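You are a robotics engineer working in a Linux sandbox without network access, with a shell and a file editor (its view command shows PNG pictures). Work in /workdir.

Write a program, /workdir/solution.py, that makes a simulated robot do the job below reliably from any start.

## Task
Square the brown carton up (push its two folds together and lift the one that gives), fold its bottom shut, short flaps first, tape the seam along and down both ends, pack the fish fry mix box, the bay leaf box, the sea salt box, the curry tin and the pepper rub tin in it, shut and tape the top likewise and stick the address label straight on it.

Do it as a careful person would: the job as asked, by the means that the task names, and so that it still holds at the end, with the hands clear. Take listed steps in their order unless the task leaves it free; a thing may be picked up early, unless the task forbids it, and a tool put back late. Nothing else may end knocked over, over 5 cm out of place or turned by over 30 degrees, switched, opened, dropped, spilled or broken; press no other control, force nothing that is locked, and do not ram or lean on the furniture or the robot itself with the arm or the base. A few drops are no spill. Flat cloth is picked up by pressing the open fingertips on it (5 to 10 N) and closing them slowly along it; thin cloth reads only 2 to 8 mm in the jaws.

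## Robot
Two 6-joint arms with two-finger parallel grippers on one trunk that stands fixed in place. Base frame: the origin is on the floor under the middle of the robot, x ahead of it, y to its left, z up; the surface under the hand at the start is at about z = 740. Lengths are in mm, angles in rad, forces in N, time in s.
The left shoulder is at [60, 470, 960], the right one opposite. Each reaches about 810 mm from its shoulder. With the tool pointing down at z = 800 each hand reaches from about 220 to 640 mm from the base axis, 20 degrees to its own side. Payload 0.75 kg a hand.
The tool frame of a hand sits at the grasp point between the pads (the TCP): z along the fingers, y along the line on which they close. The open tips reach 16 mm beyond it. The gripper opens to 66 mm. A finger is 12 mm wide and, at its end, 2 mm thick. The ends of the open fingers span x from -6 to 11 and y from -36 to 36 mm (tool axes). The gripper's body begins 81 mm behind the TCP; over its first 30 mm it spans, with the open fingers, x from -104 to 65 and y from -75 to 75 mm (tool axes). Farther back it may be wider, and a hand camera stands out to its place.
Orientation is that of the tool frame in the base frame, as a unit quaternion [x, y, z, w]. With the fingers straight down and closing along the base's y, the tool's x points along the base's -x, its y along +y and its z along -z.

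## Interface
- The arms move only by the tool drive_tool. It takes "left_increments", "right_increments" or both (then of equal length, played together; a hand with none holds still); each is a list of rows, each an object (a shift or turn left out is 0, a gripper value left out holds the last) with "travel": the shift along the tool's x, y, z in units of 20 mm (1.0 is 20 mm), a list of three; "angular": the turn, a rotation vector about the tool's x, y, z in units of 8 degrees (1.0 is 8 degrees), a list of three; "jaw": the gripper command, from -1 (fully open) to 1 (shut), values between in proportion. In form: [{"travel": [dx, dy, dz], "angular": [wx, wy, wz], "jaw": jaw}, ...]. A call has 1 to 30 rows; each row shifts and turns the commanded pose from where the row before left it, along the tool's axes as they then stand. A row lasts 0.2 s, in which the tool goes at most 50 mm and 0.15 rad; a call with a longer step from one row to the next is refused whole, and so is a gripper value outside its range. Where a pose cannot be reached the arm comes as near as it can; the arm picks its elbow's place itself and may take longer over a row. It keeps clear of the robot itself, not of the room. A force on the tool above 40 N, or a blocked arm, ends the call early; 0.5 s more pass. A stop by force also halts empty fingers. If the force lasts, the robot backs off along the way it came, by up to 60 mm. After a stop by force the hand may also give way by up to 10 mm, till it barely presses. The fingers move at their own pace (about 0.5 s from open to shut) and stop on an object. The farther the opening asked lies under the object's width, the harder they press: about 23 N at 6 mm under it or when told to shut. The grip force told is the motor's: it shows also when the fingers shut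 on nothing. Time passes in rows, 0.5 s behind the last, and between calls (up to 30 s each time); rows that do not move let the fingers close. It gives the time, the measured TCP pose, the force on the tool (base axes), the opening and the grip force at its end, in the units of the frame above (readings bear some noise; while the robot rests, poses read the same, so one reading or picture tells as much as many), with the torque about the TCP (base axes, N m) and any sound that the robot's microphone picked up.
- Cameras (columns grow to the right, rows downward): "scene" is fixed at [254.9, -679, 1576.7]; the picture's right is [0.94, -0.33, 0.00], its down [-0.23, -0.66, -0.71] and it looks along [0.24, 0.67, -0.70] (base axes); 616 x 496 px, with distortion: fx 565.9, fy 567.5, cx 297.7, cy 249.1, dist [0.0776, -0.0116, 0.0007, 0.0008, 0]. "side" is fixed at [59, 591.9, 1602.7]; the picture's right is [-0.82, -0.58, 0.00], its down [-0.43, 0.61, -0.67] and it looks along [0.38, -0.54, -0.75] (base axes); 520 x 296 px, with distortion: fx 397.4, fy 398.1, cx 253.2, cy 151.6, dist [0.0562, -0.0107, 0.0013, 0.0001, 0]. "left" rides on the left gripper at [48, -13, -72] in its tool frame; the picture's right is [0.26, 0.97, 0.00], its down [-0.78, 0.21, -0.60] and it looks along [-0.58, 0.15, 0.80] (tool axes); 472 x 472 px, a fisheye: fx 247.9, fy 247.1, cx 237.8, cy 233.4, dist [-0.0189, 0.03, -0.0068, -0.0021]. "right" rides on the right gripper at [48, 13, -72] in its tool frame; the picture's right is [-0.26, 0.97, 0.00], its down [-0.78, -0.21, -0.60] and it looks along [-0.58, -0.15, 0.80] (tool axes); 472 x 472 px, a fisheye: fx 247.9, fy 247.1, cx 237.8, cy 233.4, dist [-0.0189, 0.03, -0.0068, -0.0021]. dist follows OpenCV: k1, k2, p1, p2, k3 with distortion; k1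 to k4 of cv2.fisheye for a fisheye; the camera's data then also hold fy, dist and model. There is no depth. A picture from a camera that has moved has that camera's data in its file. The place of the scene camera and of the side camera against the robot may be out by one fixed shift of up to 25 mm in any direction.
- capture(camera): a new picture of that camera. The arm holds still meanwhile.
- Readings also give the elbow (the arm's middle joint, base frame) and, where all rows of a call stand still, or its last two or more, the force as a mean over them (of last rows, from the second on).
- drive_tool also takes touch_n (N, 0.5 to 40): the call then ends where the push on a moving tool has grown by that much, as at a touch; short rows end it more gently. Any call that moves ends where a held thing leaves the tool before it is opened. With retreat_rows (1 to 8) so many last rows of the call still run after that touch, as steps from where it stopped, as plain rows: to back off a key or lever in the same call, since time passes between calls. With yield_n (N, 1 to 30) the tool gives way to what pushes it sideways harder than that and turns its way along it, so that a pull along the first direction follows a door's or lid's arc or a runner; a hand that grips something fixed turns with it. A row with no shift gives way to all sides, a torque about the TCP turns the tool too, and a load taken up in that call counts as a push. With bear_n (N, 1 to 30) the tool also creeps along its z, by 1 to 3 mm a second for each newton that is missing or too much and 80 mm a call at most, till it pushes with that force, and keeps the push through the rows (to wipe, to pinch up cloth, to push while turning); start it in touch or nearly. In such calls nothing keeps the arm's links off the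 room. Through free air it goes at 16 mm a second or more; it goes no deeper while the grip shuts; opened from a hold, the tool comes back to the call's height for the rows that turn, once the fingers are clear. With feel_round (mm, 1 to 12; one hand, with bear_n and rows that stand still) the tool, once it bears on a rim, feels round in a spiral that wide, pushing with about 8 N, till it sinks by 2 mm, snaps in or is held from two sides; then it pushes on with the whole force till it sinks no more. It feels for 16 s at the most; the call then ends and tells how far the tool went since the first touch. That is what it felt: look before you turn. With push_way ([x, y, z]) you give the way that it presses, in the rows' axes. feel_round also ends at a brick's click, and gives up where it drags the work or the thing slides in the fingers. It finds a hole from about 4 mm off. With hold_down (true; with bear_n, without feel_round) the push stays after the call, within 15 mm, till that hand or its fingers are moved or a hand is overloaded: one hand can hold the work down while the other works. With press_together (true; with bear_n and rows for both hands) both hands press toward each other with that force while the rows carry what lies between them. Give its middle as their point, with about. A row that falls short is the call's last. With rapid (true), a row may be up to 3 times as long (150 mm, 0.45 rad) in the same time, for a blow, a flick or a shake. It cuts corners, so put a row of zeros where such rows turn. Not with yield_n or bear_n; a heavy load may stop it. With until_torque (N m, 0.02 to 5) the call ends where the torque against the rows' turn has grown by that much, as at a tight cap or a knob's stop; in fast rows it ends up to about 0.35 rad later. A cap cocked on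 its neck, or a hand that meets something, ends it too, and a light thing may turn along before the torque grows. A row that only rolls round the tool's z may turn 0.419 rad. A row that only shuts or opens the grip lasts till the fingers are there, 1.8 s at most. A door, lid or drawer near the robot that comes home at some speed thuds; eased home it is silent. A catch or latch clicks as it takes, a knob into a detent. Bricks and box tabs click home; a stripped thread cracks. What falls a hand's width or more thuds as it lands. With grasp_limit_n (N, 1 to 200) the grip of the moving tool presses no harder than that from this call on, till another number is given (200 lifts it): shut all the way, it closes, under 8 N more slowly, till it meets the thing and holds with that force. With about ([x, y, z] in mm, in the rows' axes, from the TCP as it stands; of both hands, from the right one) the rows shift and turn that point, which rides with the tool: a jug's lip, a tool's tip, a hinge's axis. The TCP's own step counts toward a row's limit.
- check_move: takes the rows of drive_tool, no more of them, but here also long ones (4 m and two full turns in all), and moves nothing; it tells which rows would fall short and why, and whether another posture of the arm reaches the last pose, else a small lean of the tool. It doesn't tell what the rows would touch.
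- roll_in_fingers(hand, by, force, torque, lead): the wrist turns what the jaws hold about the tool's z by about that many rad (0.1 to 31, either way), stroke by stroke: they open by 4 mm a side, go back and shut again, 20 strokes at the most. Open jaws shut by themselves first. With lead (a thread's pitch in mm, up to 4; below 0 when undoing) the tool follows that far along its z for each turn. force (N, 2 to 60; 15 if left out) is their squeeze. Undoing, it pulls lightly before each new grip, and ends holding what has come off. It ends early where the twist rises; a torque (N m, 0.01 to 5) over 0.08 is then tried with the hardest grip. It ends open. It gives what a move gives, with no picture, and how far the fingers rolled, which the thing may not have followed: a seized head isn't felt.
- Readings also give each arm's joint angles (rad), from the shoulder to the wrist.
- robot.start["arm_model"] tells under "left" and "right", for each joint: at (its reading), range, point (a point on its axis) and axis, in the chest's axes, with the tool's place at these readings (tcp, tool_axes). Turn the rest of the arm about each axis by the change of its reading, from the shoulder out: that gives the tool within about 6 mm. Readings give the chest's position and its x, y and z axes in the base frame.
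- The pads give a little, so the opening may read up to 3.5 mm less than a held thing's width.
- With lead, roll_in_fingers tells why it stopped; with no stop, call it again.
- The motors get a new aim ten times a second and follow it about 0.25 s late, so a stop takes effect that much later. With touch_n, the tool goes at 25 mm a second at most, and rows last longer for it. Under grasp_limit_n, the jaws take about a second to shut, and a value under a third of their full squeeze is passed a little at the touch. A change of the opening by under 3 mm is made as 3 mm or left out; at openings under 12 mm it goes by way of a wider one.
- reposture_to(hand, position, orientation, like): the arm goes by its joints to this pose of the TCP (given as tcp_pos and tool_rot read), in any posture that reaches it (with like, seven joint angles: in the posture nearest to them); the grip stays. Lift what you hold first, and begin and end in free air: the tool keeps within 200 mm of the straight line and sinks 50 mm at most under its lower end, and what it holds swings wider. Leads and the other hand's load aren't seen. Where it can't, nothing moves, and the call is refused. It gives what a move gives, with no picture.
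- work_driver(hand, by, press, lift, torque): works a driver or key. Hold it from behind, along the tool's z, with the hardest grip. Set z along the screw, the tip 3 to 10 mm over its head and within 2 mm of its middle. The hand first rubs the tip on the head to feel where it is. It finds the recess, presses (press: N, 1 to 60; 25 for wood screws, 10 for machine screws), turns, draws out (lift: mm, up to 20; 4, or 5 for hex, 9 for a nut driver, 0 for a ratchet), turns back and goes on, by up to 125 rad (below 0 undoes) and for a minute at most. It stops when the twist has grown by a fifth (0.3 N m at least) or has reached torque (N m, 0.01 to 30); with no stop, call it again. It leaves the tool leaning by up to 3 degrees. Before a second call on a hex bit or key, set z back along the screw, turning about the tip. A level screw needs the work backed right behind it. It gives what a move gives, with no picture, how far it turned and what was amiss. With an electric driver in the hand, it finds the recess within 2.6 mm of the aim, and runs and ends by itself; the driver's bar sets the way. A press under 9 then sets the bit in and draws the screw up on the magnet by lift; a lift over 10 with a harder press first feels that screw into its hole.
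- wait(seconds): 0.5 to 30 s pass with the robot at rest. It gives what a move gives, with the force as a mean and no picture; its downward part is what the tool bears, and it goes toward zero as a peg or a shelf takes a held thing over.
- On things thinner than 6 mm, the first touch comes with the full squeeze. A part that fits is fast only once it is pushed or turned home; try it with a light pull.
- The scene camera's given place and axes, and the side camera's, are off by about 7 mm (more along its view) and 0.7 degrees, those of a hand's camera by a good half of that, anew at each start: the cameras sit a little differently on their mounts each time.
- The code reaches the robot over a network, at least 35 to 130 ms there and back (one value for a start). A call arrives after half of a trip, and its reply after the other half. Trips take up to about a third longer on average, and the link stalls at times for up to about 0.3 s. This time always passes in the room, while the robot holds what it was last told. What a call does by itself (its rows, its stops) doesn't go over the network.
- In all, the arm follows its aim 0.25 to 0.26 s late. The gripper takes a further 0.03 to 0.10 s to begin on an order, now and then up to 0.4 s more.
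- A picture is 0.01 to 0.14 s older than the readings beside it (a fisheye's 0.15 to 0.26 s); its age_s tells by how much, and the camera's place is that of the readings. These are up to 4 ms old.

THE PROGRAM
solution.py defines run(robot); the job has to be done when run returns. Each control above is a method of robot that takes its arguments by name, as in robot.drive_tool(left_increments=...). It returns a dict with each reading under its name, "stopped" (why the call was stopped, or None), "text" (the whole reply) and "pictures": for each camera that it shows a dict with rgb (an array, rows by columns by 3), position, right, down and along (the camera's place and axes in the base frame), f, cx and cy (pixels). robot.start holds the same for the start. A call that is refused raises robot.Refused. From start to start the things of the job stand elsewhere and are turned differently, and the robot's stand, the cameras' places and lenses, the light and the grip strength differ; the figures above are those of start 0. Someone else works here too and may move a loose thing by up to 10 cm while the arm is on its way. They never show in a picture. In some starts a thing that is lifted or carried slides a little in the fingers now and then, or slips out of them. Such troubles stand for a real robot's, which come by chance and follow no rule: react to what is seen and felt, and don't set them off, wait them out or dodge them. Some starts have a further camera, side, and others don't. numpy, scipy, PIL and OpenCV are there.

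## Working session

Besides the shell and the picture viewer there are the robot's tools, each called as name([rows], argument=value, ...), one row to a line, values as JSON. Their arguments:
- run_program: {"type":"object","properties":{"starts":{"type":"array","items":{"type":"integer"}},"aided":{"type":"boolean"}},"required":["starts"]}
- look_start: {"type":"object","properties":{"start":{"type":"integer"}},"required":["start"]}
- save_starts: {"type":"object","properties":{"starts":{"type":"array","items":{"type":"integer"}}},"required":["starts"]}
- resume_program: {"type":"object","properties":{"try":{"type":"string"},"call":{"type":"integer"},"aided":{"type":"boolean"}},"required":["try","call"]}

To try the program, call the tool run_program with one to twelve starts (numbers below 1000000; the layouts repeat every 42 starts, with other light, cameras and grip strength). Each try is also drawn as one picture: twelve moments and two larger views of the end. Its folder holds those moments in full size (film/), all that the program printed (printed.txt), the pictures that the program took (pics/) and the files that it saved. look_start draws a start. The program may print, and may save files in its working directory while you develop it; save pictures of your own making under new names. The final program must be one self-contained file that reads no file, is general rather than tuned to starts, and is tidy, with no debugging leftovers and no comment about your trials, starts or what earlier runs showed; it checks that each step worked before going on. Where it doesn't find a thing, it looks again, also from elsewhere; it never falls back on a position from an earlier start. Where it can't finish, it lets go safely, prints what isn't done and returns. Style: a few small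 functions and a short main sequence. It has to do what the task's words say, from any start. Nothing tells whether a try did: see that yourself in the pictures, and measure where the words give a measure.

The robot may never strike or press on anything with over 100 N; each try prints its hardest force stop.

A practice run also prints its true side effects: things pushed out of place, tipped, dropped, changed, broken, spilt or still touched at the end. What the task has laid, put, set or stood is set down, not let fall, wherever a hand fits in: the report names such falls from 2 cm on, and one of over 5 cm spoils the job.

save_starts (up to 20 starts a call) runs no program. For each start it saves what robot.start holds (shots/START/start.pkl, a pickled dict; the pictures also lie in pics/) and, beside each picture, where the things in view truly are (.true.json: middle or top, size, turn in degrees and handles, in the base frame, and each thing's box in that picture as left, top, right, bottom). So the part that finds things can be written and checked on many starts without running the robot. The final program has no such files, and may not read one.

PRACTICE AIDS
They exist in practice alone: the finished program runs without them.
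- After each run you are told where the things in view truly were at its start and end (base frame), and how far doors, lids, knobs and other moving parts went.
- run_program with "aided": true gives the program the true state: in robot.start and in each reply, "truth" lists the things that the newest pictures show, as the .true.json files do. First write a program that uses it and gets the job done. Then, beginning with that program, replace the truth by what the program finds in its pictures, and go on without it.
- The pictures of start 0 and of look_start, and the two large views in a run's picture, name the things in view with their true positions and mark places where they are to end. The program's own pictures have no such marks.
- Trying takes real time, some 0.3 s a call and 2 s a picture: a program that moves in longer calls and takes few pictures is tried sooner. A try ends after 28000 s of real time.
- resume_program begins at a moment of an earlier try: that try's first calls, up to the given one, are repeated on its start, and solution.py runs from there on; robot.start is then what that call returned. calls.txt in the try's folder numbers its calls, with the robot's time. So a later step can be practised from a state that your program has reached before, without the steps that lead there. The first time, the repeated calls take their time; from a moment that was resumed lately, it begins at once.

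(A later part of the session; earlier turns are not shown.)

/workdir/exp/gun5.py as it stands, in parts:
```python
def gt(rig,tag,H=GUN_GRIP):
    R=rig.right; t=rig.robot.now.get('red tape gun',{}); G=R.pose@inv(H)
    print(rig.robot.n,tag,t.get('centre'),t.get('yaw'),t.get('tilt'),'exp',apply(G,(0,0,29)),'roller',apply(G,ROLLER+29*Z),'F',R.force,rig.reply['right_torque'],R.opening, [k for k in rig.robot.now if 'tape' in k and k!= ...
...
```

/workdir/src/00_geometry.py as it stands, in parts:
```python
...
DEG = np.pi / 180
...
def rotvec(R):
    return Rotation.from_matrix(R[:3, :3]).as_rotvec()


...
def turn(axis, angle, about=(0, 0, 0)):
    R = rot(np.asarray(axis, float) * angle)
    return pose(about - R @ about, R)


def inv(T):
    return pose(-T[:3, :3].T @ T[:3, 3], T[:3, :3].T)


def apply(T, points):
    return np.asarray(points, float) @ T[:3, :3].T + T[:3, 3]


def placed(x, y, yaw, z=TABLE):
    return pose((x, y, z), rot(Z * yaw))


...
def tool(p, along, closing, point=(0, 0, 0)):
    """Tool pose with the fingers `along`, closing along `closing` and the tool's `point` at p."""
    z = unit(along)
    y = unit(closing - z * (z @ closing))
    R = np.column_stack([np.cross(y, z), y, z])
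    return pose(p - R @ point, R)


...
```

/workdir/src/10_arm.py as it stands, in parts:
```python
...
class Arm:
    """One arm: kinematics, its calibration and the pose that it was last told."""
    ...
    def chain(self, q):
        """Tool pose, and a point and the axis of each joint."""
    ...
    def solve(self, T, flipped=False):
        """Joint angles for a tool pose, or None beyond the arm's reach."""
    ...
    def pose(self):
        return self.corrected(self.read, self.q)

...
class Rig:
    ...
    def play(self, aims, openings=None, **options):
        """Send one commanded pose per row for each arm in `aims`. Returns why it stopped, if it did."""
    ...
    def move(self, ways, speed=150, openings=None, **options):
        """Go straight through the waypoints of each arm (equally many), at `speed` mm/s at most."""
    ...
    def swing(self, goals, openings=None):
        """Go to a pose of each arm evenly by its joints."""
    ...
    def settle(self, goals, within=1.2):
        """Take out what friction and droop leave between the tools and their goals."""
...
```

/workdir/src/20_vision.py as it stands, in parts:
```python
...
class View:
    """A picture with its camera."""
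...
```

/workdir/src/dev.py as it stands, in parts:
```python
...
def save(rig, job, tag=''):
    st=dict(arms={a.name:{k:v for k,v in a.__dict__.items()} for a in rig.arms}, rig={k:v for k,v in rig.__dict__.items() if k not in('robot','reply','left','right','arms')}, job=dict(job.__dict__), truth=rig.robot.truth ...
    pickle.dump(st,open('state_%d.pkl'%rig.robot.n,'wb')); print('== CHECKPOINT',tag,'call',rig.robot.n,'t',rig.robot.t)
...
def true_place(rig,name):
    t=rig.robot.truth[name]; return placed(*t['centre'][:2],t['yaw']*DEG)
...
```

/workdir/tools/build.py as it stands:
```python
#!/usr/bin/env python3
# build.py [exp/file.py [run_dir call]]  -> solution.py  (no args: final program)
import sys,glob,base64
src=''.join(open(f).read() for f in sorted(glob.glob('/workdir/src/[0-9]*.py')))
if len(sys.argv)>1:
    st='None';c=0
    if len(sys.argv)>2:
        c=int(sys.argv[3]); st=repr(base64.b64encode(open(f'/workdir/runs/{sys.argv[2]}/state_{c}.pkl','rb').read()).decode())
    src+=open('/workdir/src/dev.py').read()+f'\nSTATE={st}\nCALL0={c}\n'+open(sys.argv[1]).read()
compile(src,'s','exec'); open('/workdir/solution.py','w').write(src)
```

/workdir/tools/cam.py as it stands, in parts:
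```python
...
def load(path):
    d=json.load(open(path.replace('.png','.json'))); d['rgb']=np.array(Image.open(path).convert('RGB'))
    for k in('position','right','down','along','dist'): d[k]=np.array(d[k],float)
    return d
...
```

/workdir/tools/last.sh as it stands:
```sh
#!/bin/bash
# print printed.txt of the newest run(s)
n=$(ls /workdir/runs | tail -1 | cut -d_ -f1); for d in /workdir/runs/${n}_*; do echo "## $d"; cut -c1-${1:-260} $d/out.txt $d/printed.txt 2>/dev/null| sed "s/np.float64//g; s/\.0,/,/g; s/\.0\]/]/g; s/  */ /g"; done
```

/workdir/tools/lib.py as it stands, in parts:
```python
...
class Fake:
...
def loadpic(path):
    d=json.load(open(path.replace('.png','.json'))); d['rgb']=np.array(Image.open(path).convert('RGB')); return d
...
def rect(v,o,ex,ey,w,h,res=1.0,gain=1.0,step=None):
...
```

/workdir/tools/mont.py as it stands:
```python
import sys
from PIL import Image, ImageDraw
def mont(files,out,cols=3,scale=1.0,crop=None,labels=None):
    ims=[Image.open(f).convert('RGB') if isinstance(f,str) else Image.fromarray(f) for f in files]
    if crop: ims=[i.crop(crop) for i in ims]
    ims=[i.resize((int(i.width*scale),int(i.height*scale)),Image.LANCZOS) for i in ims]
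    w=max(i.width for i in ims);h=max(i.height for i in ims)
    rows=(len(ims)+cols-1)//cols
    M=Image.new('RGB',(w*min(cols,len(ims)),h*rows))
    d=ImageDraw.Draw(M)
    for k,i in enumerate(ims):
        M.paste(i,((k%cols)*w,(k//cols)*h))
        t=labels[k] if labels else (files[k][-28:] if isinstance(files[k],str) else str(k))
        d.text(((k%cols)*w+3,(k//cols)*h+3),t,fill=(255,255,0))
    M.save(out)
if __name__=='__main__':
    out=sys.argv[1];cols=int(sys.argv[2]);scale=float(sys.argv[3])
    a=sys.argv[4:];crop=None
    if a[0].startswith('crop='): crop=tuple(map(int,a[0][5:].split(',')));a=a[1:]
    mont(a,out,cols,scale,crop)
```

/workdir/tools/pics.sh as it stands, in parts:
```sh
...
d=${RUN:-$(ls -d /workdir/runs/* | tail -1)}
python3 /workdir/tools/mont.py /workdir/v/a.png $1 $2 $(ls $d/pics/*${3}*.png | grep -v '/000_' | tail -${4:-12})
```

View /workdir/start0/pics/000_scene.png

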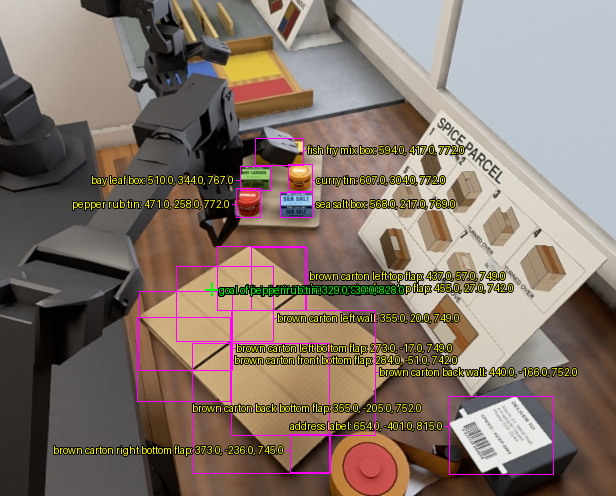

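```bash
cd /workdir && python3 -c "
import pickle,json,glob
L=pickle.load(open('layouts.pkl','rb'));print(type(L)); 
k=list(L)[0] if isinstance(L,dict) else 0
print(str(L[k])[:1500])
print(open('shots/0/'+sorted(__import__('os').listdir('shots/0'))[0]).read()[:100] if 0 else __import__('os').listdir('shots/0'), __import__('os').listdir('shots/0/pics'))
t=json.load(open(glob.glob('shots/0/pics/*scene.true.json')[0]))
for x in (t if isinstance(t,list) else t['things']): print(x)
"
```

```text
<class 'list'>
{'brown carton': {'name': 'brown carton', 'centre': [369.0, -12.0, 742.0], 'size': [240.0, 101.0, 4.0], 'yaw': -65.0, 'tilt': 0, 'foot_top_z': [740.0, 743.0], 'box': [109, 40, 157, 119]}, 'fish fry mix box': {'name': 'fish fry mix box', 'centre': [594.0, 417.0, 772.0], 'size': [115.0, 55.0, 40.0], 'yaw': -20.0, 'tilt': 0, 'foot_top_z': [752.0, 792.0], 'box': [257, 250, 323, 311]}, 'brown carton inside': {'name': 'brown carton inside', 'top': [329.0, -30.0, 828.0], 'size': [228.0, 158.0], 'yaw': -65.0}, 'bay leaf box': {'name': 'bay leaf box', 'centre': [510.0, 344.0, 767.0], 'size': [70.0, 50.0, 30.0], 'yaw': -20.0, 'tilt': 0, 'foot_top_z': [752.0, 782.0], 'box': [242, 210, 294, 263]}, 'sea salt box': {'name': 'sea salt box', 'centre': [568.0, 217.0, 769.0], 'size': [70.0, 45.0, 35.0], 'yaw': -20.0, 'tilt': 0, 'foot_top_z': [752.0, 787.0], 'box': [161, 224, 206, 274]}, 'curry tin': {'name': 'curry tin', 'centre': [607.0, 304.0, 772.0], 'size': [53.0, 53.0, 40.0], 'yaw': -23.0, 'tilt': 0, 'foot_top_z': [752.0, 792.0], 'box': [212, 259, 243, 294]}, 'pepper rub tin': {'name': 'pepper rub tin', 'centre': [471.0, 258.0, 772.0], 'size': [53.0, 53.0, 40.0], 'yaw': -23.0, 'tilt': 0, 'foot_top_z': [752.0, 792.0], 'box': [200, 185, 239, 230]}, 'address label': {'name': 'address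 label', 'centre': [654.0, -401.0, 815.0], 'size': [76.0, 114.0, 0.0], 'yaw': -87.0, 'tilt': 0, 'foot_top_z': [814.0, 816.0]}, 'brown carton front bottom flap': {'name': 'brown carton front bottom flap', 'centre'
['start.pkl', 'pics'] ['000_scene.png', '000_left.json', '000_left.png', '000_side.true.json', '000_scene.json', '000_scene.true.json', '000_right.true.json', '000_right.png', '000_left.true.json', '000_side.json', '000_right.json', '000_side.png']
{'name': 'brown carton', 'centre': [369.0, -12.0, 742.0], 'size': [240.0, 101.0, 4.0], 'yaw': -65.0, 'tilt': 0, 'foot_top_z': [740.0, 743.0]}
{'name': 'fish fry mix box', 'centre': [594.0, 417.0, 772.0], 'size': [115.0, 55.0, 40.0], 'yaw': -20.0, 'tilt': 0, 'foot_top_z': [752.0, 792.0], 'box': [255, 138, 303, 165]}
{'name': 'brown carton inside', 'top': [329.0, -30.0, 828.0], 'size': [228.0, 158.0], 'yaw': -65.0}
{'name': 'bay leaf box', 'centre': [510.0, 344.0, 767.0], 'size': [70.0, 50.0, 30.0], 'yaw': -20.0, 'tilt': 0, 'foot_top_z': [752.0, 782.0], 'box': [240, 166, 270, 190]}
{'name': 'sea salt box', 'centre': [568.0, 217.0, 769.0], 'size': [70.0, 45.0, 35.0], 'yaw': -20.0, 'tilt': 0, 'foot_top_z': [752.0, 787.0], 'box': [280, 192, 312, 217]}
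{'name': 'curry tin', 'centre': [607.0, 304.0, 772.0], 'size': [53.0, 53.0, 40.0], 'yaw': -23.0, 'tilt': 0, 'foot_top_z': [752.0, 792.0], 'box': [288, 164, 312, 191]}
{'name': 'pepper rub tin', 'centre': [471.0, 258.0, 772.0], 'size': [53.0, 53.0, 40.0], 'yaw': -23.0, 'tilt': 0, 'foot_top_z': [752.0, 792.0], 'box': [236, 188, 260, 217]}
{'name': 'address label', 'centre': [654.0, -401.0, 815.0], 'size': [76.0, 114.0, 0.0], 'yaw': -87.0, 'tilt': 0, 'foot_top_z': [814.0, 816.0], 'box': [449, 396, 553, 474]}
{'name': 'brown carton front bottom flap', 'centre': [284.0, -51.0, 742.0], 'handles': [[236.0, -30.0, 742.0]], 'moves': 'turns', 'axis': [-0.42, 0.91, 0.0], 'pivot': [323.0, -33.0, 742.0], 'now': 0.0, 'shut_open': [90.0, 0.0], 'box': [137, 317, 230, 401]}
{'name': 'brown carton left bottom flap', 'centre': [273.0, -17.0, 749.0], 'handles': [[253.0, -57.0, 750.0]], 'moves': 'turns', 'axis': [0.42, -0.91, 0.03], 'pivot': [312.0, 1.0, 749.0], 'now': 0.0, 'shut_open': [90.0, 0.0], 'box': [139, 291, 232, 370]}
{'name': 'brown carton left wall', 'centre': [355.0, 20.0, 749.0], 'moves': 'turns', 'axis': [-0.91, -0.42, 0.0], 'pivot': [390.0, -57.0, 750.0], 'now': 2.0, 'shut_open': [90.0, 0.0], 'box': [176, 266, 273, 341]}
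{'name': 'brown carton back wall', 'centre': [440.0, -166.0, 752.0], 'moves': 'turns', 'axis': [-0.91, -0.42, 0.0], 'pivot': [490.0, -276.0, 750.0], 'now': 178.0, 'shut_open': [90.0, 0.0], 'box': [231, 310, 375, 435]}
{'name': 'brown carton back bottom flap', 'centre': [355.0, -205.0, 752.0], 'handles': [[339.0, -255.0, 752.0]], 'moves': 'turns', 'axis': [0.42, -0.91, 0.0], 'pivot': [394.0, -187.0, 752.0], 'now': 0.0, 'shut_open': [90.0, 0.0], 'box': [192, 343, 329, 473]}
{'name': 'brown carton left top flap', 'centre': [437.0, 57.0, 749.0], 'handles': [[468.0, 72.0, 749.0]], 'moves': 'turns', 'axis': [-0.42, 0.91, -0.03], 'pivot': [397.0, 40.0, 749.0], 'now': 0.0, 'shut_open': [90.0, 0.0], 'box': [217, 246, 305, 310]}
{'name': 'brown carton front top flap', 'centre': [455.0, 27.0, 742.0], 'handles': [[486.0, 42.0, 742.0]], 'moves': 'turns', 'axis': [0.42, -0.91, 0.0], 'pivot': [415.0, 9.0, 742.0], 'now': 0.0, 'shut_open': [90.0, 0.0], 'box': [251, 247, 306, 310]}
{'name': 'brown carton right bottom flap', 'centre': [373.0, -236.0, 745.0], 'handles': [[330.0, -225.0, 744.0]], 'moves': 'turns', 'axis': [-0.42, 0.91, -0.03], 'pivot': [412.0, -218.0, 745.0], 'now': -0.0, 'shut_open': [90.0, 0.0], 'box': [290, 434, 330, 472]}
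```

```bash
cd /workdir && cat > tools/tops.py <<'E'
exec(open('/workdir/tools/lib.py').read())
ims=[]
for n in range(0,42,1):
    d=loadpic(f'/workdir/shots/{n}/pics/000_scene.png'); v=View(d)
    im=rect(v,(450,0,740),(0,-1,0),(-1,0,0),1300,700,res=4.2,step=100)
    cv2.putText(im,str(n),(4,16),0,0.6,(255,255,0),2); ims.append(im)
rows=[np.hstack(ims[i:i+6]) for i in range(0,42,6)]
Image.fromarray(np.vstack(rows)).save('/workdir/v/a.png')
L=pickle.load(open('/workdir/layouts.pkl','rb'))
for n,l in enumerate(L):
    c=l['brown carton']; F=placed(*c['centre'][:2],c['yaw']*DEG); g=l.get('red tape gun')
    print(n,c['centre'][:2],c['yaw'],'gun',g and (g['centre'][:2],g['yaw'],apply(inv(F),g['centre'])[:2].round()),'lab',l.get('address label',{}).get('centre'),l.get('address label',{}).get('yaw'))
E
python3 tools/tops.py
```

```text
0 [369.0, -12.0] -65.0 gun None lab [654.0, -401.0, 815.0] -87.0
1 [468.0, 17.0] -91.0 gun None lab [678.0, -419.0, 815.0] -72.0
2 [353.0, -15.0] -93.0 gun None lab [698.0, -396.0, 815.0] -73.0
3 [299.0, -49.0] -77.0 gun None lab [640.0, -507.0, 815.0] -81.0
4 [445.0, 55.0] -90.0 gun None lab [689.0, -330.0, 815.0] -90.0
5 [484.0, -39.0] -86.0 gun None lab [728.0, -403.0, 815.0] -65.0
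6 [421.0, -62.0] -72.0 gun None lab [733.0, -449.0, 815.0] -98.0
7 [432.0, 47.0] -105.0 gun None lab [753.0, -397.0, 815.0] -80.0
8 [474.0, -59.0] -99.0 gun None lab [736.0, -445.0, 815.0] -82.0
9 [426.0, 13.0] -98.0 gun None lab [702.0, -318.0, 815.0] -95.0
10 [495.0, 55.0] -90.0 gun None lab [739.0, -330.0, 815.0] -90.0
11 [387.0, 24.0] -77.0 gun None lab [725.0, -333.0, 815.0] -82.0
12 [295.0, 97.0] -66.0 gun None lab [603.0, -293.0, 815.0] -76.0
13 [395.0, -95.0] -90.0 gun None lab [639.0, -480.0, 815.0] -90.0
14 [419.0, -30.0] -87.0 gun None lab [639.0, -380.0, 815.0] -90.0
15 [341.0, -77.0] -90.0 gun None lab [587.0, -461.0, 815.0] -91.0
16 [451.0, -35.0] -87.0 gun None lab [653.0, -401.0, 815.0] -97.0
17 [409.0, 53.0] -71.0 gun None lab [665.0, -375.0, 815.0] -117.0Traceback (most recent call last):
  File "/workdir/tools/tops.py", line 11, in <module>
    c=l['brown carton']; F=placed(*c['centre'][:2],c['yaw']*DEG); g=l.get('red tape gun')
      ~^^^^^^^^^^^^^^^^
KeyError: 'brown carton'
```

View /workdir/v/a.png

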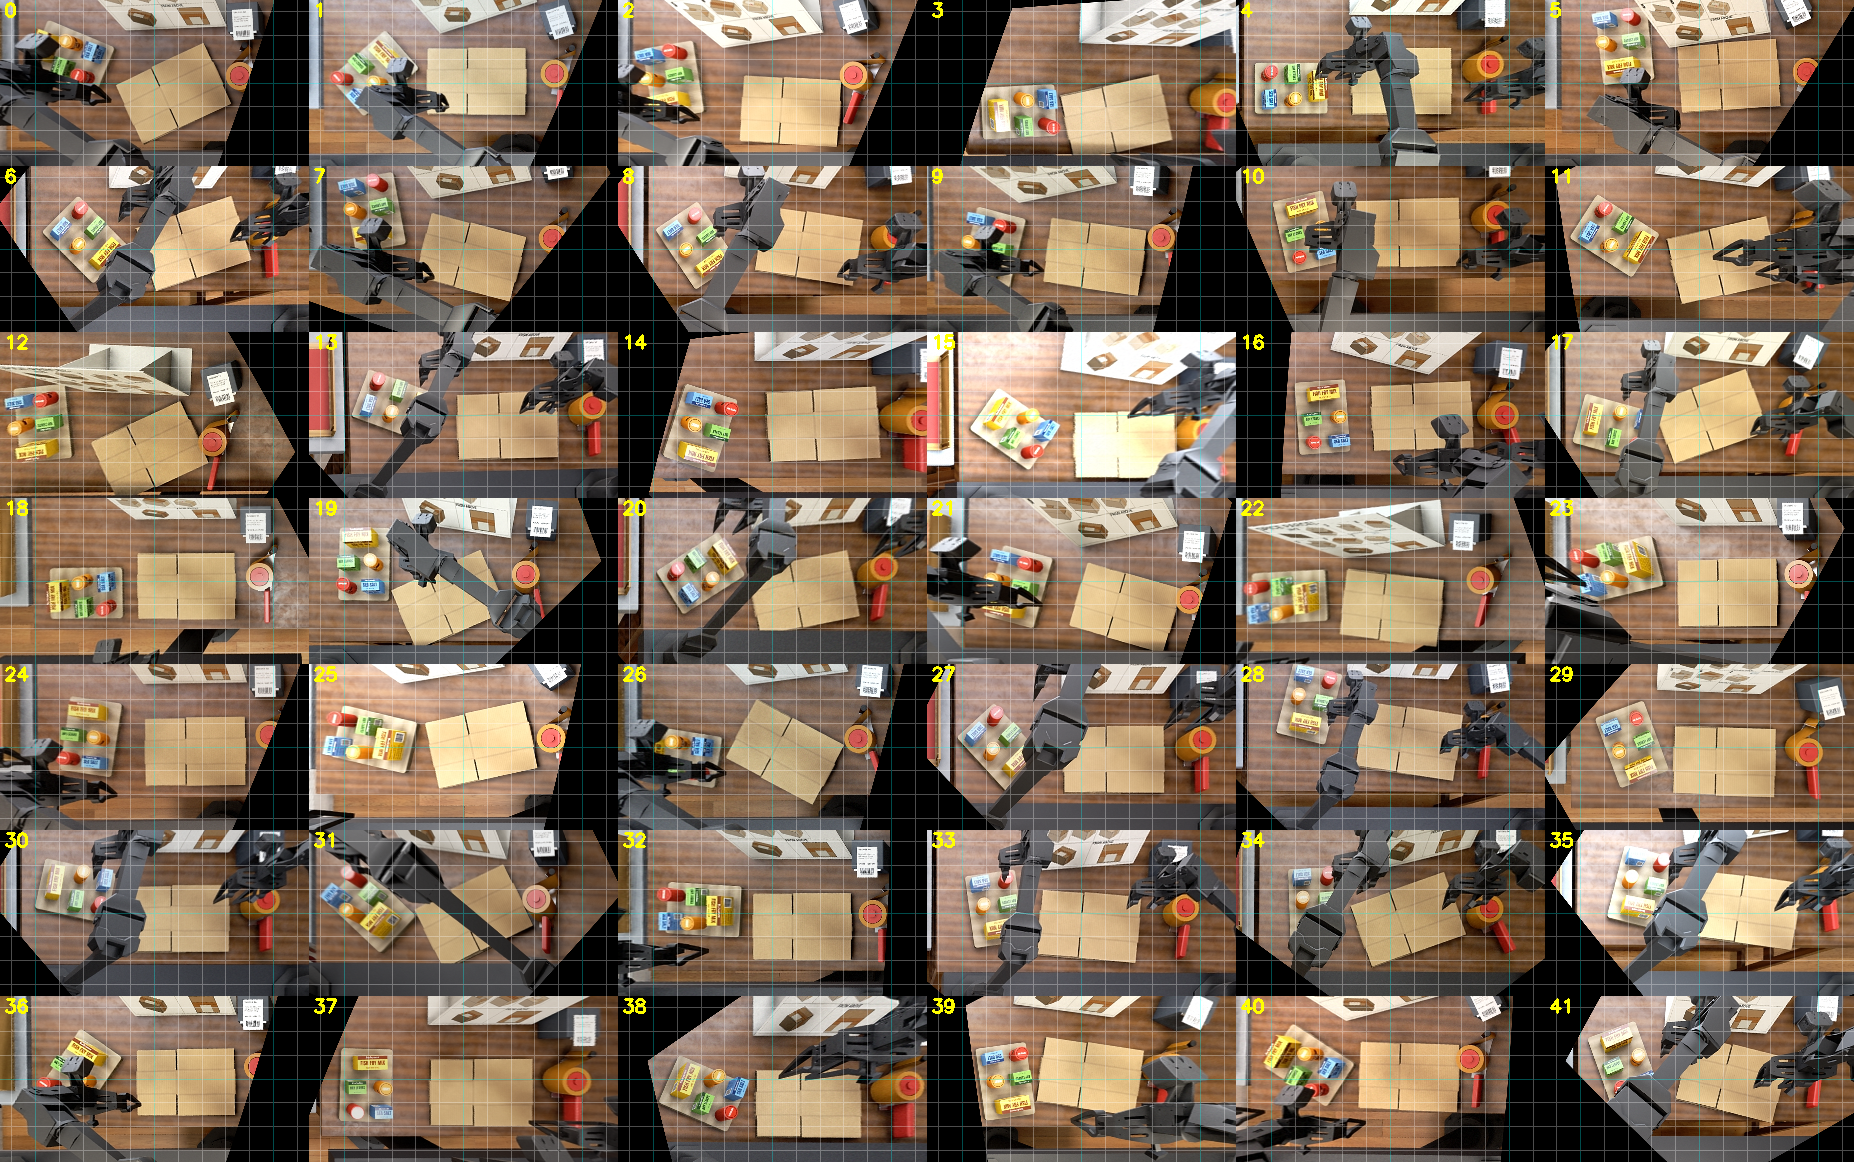

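```bash
cd /workdir && cat > exp/sq17.py <<'E'
def tipof(s): return np.array([4,-s*2.5,16.])
def fold_hand(F,s,a,z,lean,b=0,tilt=0,yaw=0):
    p=np.array([a,b,z])
    return F@turn(Z,s*yaw*DEG,p)@turn(X,tilt*DEG,p)@tool(p,(s*np.sin(lean*DEG),0,-np.cos(lean*DEG)),-X,tipof(s))
def experiment(rig,job):
    L,R=rig.arms; F0=F=job.flat
    def tip(a): return apply(inv(F0)@a.pose,tipof(a.side))
    def show(t=''):
        T=rig.robot.now; g=lambda n:apply(inv(F0),T['brown carton '+n]['centre']).round() if 'brown carton '+n in T else None
        print(rig.robot.n,t,tip(L),tip(R),L.force.round(),R.force.round(),T.get('brown carton left wall',{}).get('now'),g('left wall'),g('back wall'))
    def step(l,r,n=2,t=None):
        rig.play({a:[pose(F[:3,:3]@np.array(d,float))@a.aim]*n for a,d in((L,l),(R,r))})
        if t: show(t)
    rig.swing({L:fold_hand(F,1,-128,100,20),R:fold_hand(F,-1,298,100,20)},openings={L:0,R:0})
    for ll,tl,yl,lr,zr in((20,0,0,20,9),(20,0,0,20,0),(20,8,8,20,9),(20,8,8,20,0),(20,8,-8,20,0),(15,0,0,15,8)):
        print('---',ll,tl,yl,lr,zr); F=true_place(rig,'brown carton')
        hl=lambda a,z:fold_hand(F,1,a,z,ll,0,tl,yl); hr=lambda a,z:fold_hand(F,-1,a,z,lr)
        rig.move({L:hl(-128,30),R:hr(300,30)})
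        for a,T in((L,hl(-128,-15)),(R,hr(300,-15))):
            rig.move({a:T},speed=20,touch_n=8)
        step((0,0,-4),(0,0,-3),t='down')
        if zr:
            g={R:hr(296,tip(R)[2]-1.7+zr)}
            rig.move(g,speed=40); rig.settle(g,0.6)
        step((6,0,0),(-12,0,-1)); step((8,0,0),(-12,0,0)); step((8,0,0),(-12,0,0),t='sq')
        step((0,0,0),(0,0,12),t='up'); step((0,0,0),(0,0,10),t='up')
        step((0,0,0),(0,0,-15)); step((-22,0,0),(40,0,0))
        rig.move({L:hl(-132,40),R:hr(304,40)}); 
E
python3 tools/build.py exp/sq17.py 006_start27 39
```

```text
(no output)
```

resume_program(try="006_start27", call=39, aided=true)

```text
start 27: the program ran to its end; ended at 159 s after 83 calls; force stops 0; side effects: none; picture: runs/033_start27/film.png
truly, at the start (base frame, mm): brown carton middle [395.0, -45.0, 742.0], turned -90.0 degrees; fish fry mix box middle [375.0, 275.0, 772.0], turned 135.0 degrees; brown carton inside top [350.0, -45.0, 828.0], turned -90.0 degrees; bay leaf box middle [482.0, 306.0, 767.0], turned 135.0 degrees; sea salt box middle [483.0, 446.0, 769.0], turned 135.0 degrees; curry tin middle [412.0, 383.0, 772.0], turned 132.0 degrees; pepper rub tin middle [554.0, 368.0, 772.0], turned 132.0 degrees; address label middle [639.0, -430.0, 815.0], turned -90.0 degrees; brown carton front bottom flap middle [301.0, -45.0, 742.0], turned to 0.0 degrees (shut 90.0, open 0.0); brown carton left bottom flap middle [305.0, -10.0, 749.0], turned to 0.0 degrees (shut 90.0, open 0.0); brown carton left wall middle [395.0, -10.0, 749.0], turned to 2.0 degrees (shut 90.0, open 0.0); brown carton back bottom flap middle [301.0, -215.0, 752.0], turned to 0.0 degrees (shut 90.0, open 0.0); brown carton back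 wall middle [395.0, -215.0, 752.0], turned to 178.0 degrees (shut 90.0, open 0.0); seasoning board middle [445.0, 339.0, 746.0], turned 132.0 degrees; brown carton left top flap middle [485.0, -10.0, 749.0], turned to 0.0 degrees (shut 90.0, open 0.0); brown carton front top flap middle [489.0, -45.0, 742.0], turned to 0.0 degrees (shut 90.0, open 0.0)
truly, at the end (base frame, mm): brown carton middle [431.0, -49.0, 742.0], turned -95.0 degrees; fish fry mix box middle [375.0, 275.0, 772.0], turned 135.0 degrees; brown carton inside top [387.0, -46.0, 828.0], turned -95.0 degrees; bay leaf box middle [482.0, 306.0, 767.0], turned 135.0 degrees; sea salt box middle [483.0, 446.0, 769.0], turned 135.0 degrees; curry tin middle [412.0, 383.0, 772.0], turned 132.0 degrees; pepper rub tin middle [554.0, 368.0, 772.0], turned 132.0 degrees; address label middle [639.0, -430.0, 815.0], turned -90.0 degrees; red tape gun middle [411.0, -457.0, 769.0], turned -1.0 degrees; brown carton left wall middle [434.0, -14.0, 749.0], turned to 2.0 degrees (shut 90.0, open 0.0); brown carton right wall middle [414.0, -254.0, 745.0], turned to 2.0 degrees (shut 90.0, open 0.0); brown carton left bottom flap middle [345.0, -7.0, 749.0], turned to 0.0 degrees (shut 90.0, open 0.0); brown carton left top flap middle [524.0, -22.0, 749.0], turned to 0.0 degrees (shut 90.0, open 0.0); brown carton back wall middle [417.0, -219.0, 752.0], turned to 178.0 degrees (shut 90.0, open 0.0); brown carton right bottom flap middle [324.0, -246.0, 745.0], turned to -0.1 degrees (shut 90.0, open 0.0); brown carton front bottom flap middle [338.0, -41.0, 742.0], turned to 0.0 degrees (shut 90.0, open 0.0)
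truly, parts that move: brown carton front bottom flap turns from 90 (shut) to 0 (open) degrees: 0 at the start, 0 to 0.1 on the way, 0 at the end; brown carton left bottom flap turns from 90 (shut) to 0 (open) degrees: 0 at the start, 0 to 0 on the way, 0 at the end; brown carton left wall turns from 90 (shut) to 0 (open) degrees: 2 at the start, 2 to 6.7 on the way, 2 at the end; brown carton back bottom flap turns from 90 (shut) to 0 (open) degrees: 0 at the start, 0 to 0.1 on the way, 0.1 at the end; brown carton back wall turns from 90 (shut) to 0 (open) degrees: 178 at the start, 173.3 to 178 on the way, 178 at the end; brown carton left top flap turns from 90 (shut) to 0 (open) degrees: 0 at the start, 0 to 0 on the way, 0 at the end; brown carton front top flap turns from 90 (shut) to 0 (open) degrees: 0 at the start, 0 to 0 on the way, 0 at the end; brown carton back top flap turns from 90 (shut) to 0 (open) degrees: 0 at the start, 0 to 0.2 on the way, 0.2 at the end
```

```bash
cd /workdir && tools/last.sh | grep -v STOPPED
```

```text
## /workdir/runs/033_start27
--- 20 0 0 20 9
44 down [-125.9 8. 2.3] [295.4 4.8 0.4] [-1. 1. 2.] [-4. -1. 6.] 2.0 [-34. 2. 9.] [171. 2. 12.]
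52 sq [-121.6 16.9 1.8] [287.7 5.4 7.5] [-11. 20. 11.] [ -8. -16. 4.] 2.0 [-36. 7. 9.] [169. 3. 12.]
53 up [-121.5 17.4 1.8] [287.6 2.5 12.2] [-10. 18. 11.] [ -2. -14. -6.] 3.4 [-36. 7. 11.] [169. 1. 16.]
54 up [-121.5 17.6 1.8] [286.8 2.4 22.1] [-9. 19. 12.] [ -0. -14. -6.] 6.7 [-36. 7. 16.] [168. 1. 26.]
--- 20 0 0 20 0
61 down [-125.9 9.1 2.1] [300.5 2.6 2.1] [-1. 2. 3.] [0. 1. 0.] 2.0 [-35. 8. 9.] [170. 3. 12.]
64 sq [-120.7 17.7 1.8] [289.2 7.2 1.6] [-10. 19. 12.] [ -9. -15. 8.] 2.0 [-35. 13. 9.] [170. 8. 11.]
65 up [-120.3 18.2 1.7] [289.1 4.7 4.2] [-9. 17. 11.] [ 1. -12. -6.] 2.0 [-35. 13. 9.] [170. 6. 13.]
66 up [-120.2 18.4 1.7] [288.7 4.3 13.9] [-9. 16. 10.] [ -2. -13. -6.] 2.0 [-35. 13. 11.] [170. 6. 20.]
--- 20 8 8 20 9
73 down [-125.7 22.7 2.7] [300.8 5.4 3.4] [-2. 1. 2.] [ 0. -0. 0.] 2.0 [-34. 14. 9.] [171. 8. 12.]
78 sq [-122.8 33.8 2.7] [286.7 9.7 11.8] [-9. 19. 12.] [ -7. -16. 2.] 2.0 [-36. 23. 9.] [169. 13. 12.]
79 up [-122.7 34. 2.7] [286.6 5.9 14.8] [-8. 20. 11.] [ -2. -14. -6.] 2.0 [-36. 23. 9.] [168. 11. 14.]
80 up [-122.7 34.2 2.7] [286. 6.9 27.6] [-10. 19. 12.] [ 0. -14. -7.] 2.0 [-36. 23. 12.] [168. 12. 23.]
--- 20 8 8 20 0
87 down [-118.4 25.9 3.4] [306.7 7.9 12.4] [-2. 3. 3.] [ 2. 0. -0.] 2.0 [-26. 21. 9.] [178. 11. 12.]
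90 sq [-113.4 33.7 2.8] [296.3 14.1 10.2] [-9. 17. 10.] [ -8. -14. 4.] 2.0 [-27. 26. 9.] [178. 15. 12.]
91 up [-113.4 34.2 2.8] [296.2 11.2 13.5] [-9. 16. 10.] [ -1. -13. -6.] 2.0 [-27. 26. 9.] [178. 13. 14.]
92 up [-113.5 34.5 2.8] [295.8 10.8 23.2] [-8. 16. 10.] [ -1. -11. -7.] 2.0 [-27. 26. 11.] [177. 13. 21.]
--- 20 8 -8 20 0
99 down [-116.8 29.9 3. ] [309.8 6.9 12.4] [-1. 1. 2.] [1. 1. 0.] 2.0 [-27. 27. 9.] [178. 16. 12.]
102 sq [-113.3 42.9 2.9] [295.2 11.5 10.3] [-6. 14. 8.] [ -8. -12. 4.] 2.0 [-27. 34. 9.] [177. 18. 12.]
103 up [-113.3 43.1 2.9] [295. 7.8 13.5] [-6. 14. 7.] [-1. -9. -6.] 2.0 [-27. 34. 9.] [177. 15. 14.]
104 up [-113.1 43.4 2.9] [294.6 8.1 24.3] [-6. 14. 7.] [ -2. -10. -6.] 2.2 [-27. 34. 12.] [177. 15. 22.]
--- 15 0 0 15 8
111 down [-117.9 43.1 2.1] [310.7 6.3 1.5] [-4. 5. 2.] [ 0. 1. -0.] 2.0 [-26. 35. 9.] [178. 19. 12.]
117 sq [-115.6 49.8 1.7] [292.4 12.9 9.3] [-15. 22. 13.] [ -9. -16. 2.] 2.0 [-30. 41. 9.] [175. 25. 12.]
118 up [-115.5 50.3 1.7] [292. 9.3 13.8] [-13. 19. 12.] [ -2. -14. -5.] 2.0 [-30. 41. 9.] [174. 23. 15.]
119 up [-115.4 50.5 1.7] [291.6 9.4 24.2] [-13. 19. 12.] [ -2. -13. -6.] 2.0 [-30. 41. 12.] [174. 23. 22.]
== CHECKPOINT end call 122 t 158.6
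```

```bash
cd /workdir && python3 - <<'E'
exec(open('tools/lib.py').read())
D=pickle.load(open('runs/033_start27/data.pkl','rb'))
for n,name,aim,read,q,f,t in D:
    if n in (44,45,49,50,51,52,53,54,55,56):
        a=rig=None
        arm=Arm(name,1 if name=='left' else -1,Fake(27).start)
        print(n,name,'d',(read-aim)[:3,3].round(1),'rot',(rotvec(read@inv(aim))/DEG).round(1),'dq',((arm.solve(read)-arm.solve(aim))/DEG).round(1),'F',f,'T',t)
E
```

```text
44 left d [ 0.9 -0.4  4.4] rot [ 0.  -0.2  0.2] dq [ 0.  -0.5 -0.  -0.5  0.3  0.7] F [-1.4  1.1  1.9] T [0.08, 0.1, 0.01]
44 right d [0. 0. 3.] rot [-0.   0.1 -0.1] dq [-0.  -0.5 -0.  -0.6  0.5  0.8] F [-4.1 -1.1  5.7] T [-0.02, 0.1, -0.02]
45 left d [ 0.9 -0.4  4.3] rot [ 0.  -0.2  0.2] dq [ 0.  -0.5 -0.  -0.5  0.3  0.7] F [-1.1  0.8  2.9] T [0.07, 0.11, 0.0]
45 right d [-0.3 -1.5 -3.7] rot [0.  0.5 0.1] dq [-0.3  0.8 -0.3  0.1  0.2 -0.5] F [ 4.5 -0.9 -6.2] T [0.0, -0.07, 0.02]
49 left d [ 0.9 -0.4  4.2] rot [ 0.  -0.2  0.2] dq [ 0.  -0.5 -0.  -0.5  0.3  0.7] F [-2.8  1.2  3.8] T [-0.01, -0.01, -0.02]
49 right d [-0.  -0.1 -1.7] rot [ 0.   0.4 -0. ] dq [-0.1  0.4 -0.3 -0.1  0.3  0.1] F [ 5.8  1.1 -4.1] T [0.05, 0.11, -0.01]
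50 left d [2.  3.7 4.1] rot [ 0.  -0.2  0.2] dq [-0.4 -0.8  0.6 -0.2  0.1 -0.1] F [-6.4  8.7  4.8] T [-0.02, -0.05, -0.09]
50 right d [-2.2 -2.3 -0.9] rot [-0.1  0.4  0.3] dq [-0.3  0.   0.3 -0.2  0.3 -0.4] F [-2.  -2.1  0.9] T [-0.02, 0.0, 0.18]
51 left d [ 4.4 10.2  4.1] rot [ 0.6 -0.   0.5] dq [-1.  -1.   1.  -0.7  0.5  0.1] F [-7.8 12.9  8.3] T [0.11, 0.16, -0.13]
51 right d [  0.2 -13.4  -0.8] rot [-0.5  0.3 -1. ] dq [-1.9 -0.2  0.6 -0.9  0.1 -0.1] F [-6.3 -9.2  0.4] T [-0.05, 0.02, 0.08]
52 left d [ 9.7 17.   3.9] rot [0.8 0.1 0.9] dq [-2.  -1.1  1.1 -0.8  0.7 -0.3] F [-11.2  20.5  11.2] T [-0.02, -0.02, -0.16]
52 right d [  4.5 -26.2  -0.7] rot [-1.   0.  -2.3] dq [-3.7 -0.4  0.8 -1.6 -0.1 -0.1] F [ -7.6 -16.5   3.9] T [-0.12, -0.01, 0.1]
53 left d [10.2 16.9  3.9] rot [ 0.8 -0.   0.9] dq [-2.  -1.1  1.1 -0.9  0.6 -0.3] F [-9.6 18.1 11.4] T [0.05, 0.05, -0.15]
53 right d [  1.9 -26.2  -8. ] rot [-1.1  0.9 -2.2] dq [-3.7  0.8  0.7 -1.3 -0.2 -0.5] F [ -1.7 -13.8  -6.2] T [-0.17, -0.22, 0.0]
54 left d [10.4 16.9  3.9] rot [ 0.8 -0.   0.9] dq [-2.  -1.1  1.1 -0.9  0.7 -0.3] F [-8.7 18.6 12. ] T [0.07, 0.07, -0.19]
54 right d [  1.9 -25.5  -8.2] rot [-1.1  0.9 -2.1] dq [-3.6  0.8  0.7 -1.3 -0.2 -0.6] F [ -0.4 -14.1  -6. ] T [-0.19, -0.17, 0.02]
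55 left d [10.7 17.   3.9] rot [ 0.8 -0.   1.1] dq [-2.  -1.1  1.  -0.9  0.7 -0.2] F [-8.4 17.7 11.7] T [0.03, 0.06, -0.14]
55 right d [  5.  -25.6  -0.7] rot [-1.3 -0.1 -1.8] dq [-3.5 -0.4  0.6 -2.3  0.   0.2] F [ -3.7 -14.9   4.4] T [-0.3, 0.05, 0.13]
56 left d [ 7.8 -3.2  4.3] rot [-0.6 -0.7  0.9] dq [-0.3  0.1 -1.2 -0.3 -0.   0.9] F [ 8.3 -6.5  0.3] T [0.02, 0.08, 0.05]
56 right d [ 0.3  1.7 -1.3] rot [-0.2  0.4  0.1] dq [ 0.3  0.4 -0.5 -0.5  0.3  0.8] F [ 5.7  1.9 -5.4] T [-0.05, -0.08, -0.04]
```

```bash
cd /workdir && python3 - <<'E'
exec(open('tools/lib.py').read())
for name,s in(('left',1),('right',-1)):
    arm=Arm(name,s,Fake(27).start); DQ=[];TQ=[]
    for r in glob.glob('runs/0[23]*/data.pkl'):
        for n,nm,aim,read,q,f,t in pickle.load(open(r,'rb')):
            if nm!=name or arm.solve(aim) is None: continue
            T,p,ax=arm.chain(q); J=np.vstack([np.cross(ax,T[:3,3]-p).T/1000,ax.T])
            dq=arm.solve(read)-arm.solve(aim)
            if abs(dq).max()<0.1: DQ.append(dq); TQ.append(J.T@np.r_[f,t])
    DQ,TQ=np.array(DQ),np.array(TQ); print(len(DQ))
    for j in range(6):
        A=np.c_[DQ[:,j],np.ones(len(DQ))]; x=least_squares(lambda x:A@x-TQ[:,j],[50,0],loss='soft_l1',f_scale=0.2).x
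        print(name,j,x,np.std(A@x-TQ[:,j]).round(2),np.percentile(abs(DQ[:,j]),[50,90])/DEG)
E
```

```text
316
left 0 [75.9   0.11] 0.48 [0.31 1.76]
left 1 [60.73 -0.37] 0.86 [0.66 1.05]
left 2 [226.71   0.08] 0.85 [0.43 1.01]
left 3 [40.99  0.01] 0.32 [0.31 0.85]
left 4 [156.77   0.63] 1.0 [0.22 0.64]
left 5 [ 6.37 -0.03] 0.06 [0.33 0.67]
316
right 0 [69.43  0.44] 0.46 [0.57 3.65]
right 1 [69.62  0.84] 0.78 [0.47 0.85]
right 2 [212.82   0.05] 0.85 [0.35 0.74]
right 3 [40.6  -0.05] 0.46 [0.45 1.36]
right 4 [50.97 -0.24] 0.78 [0.25 0.56]
right 5 [ 2.84 -0.04] 0.09 [0.37 1.02]
```

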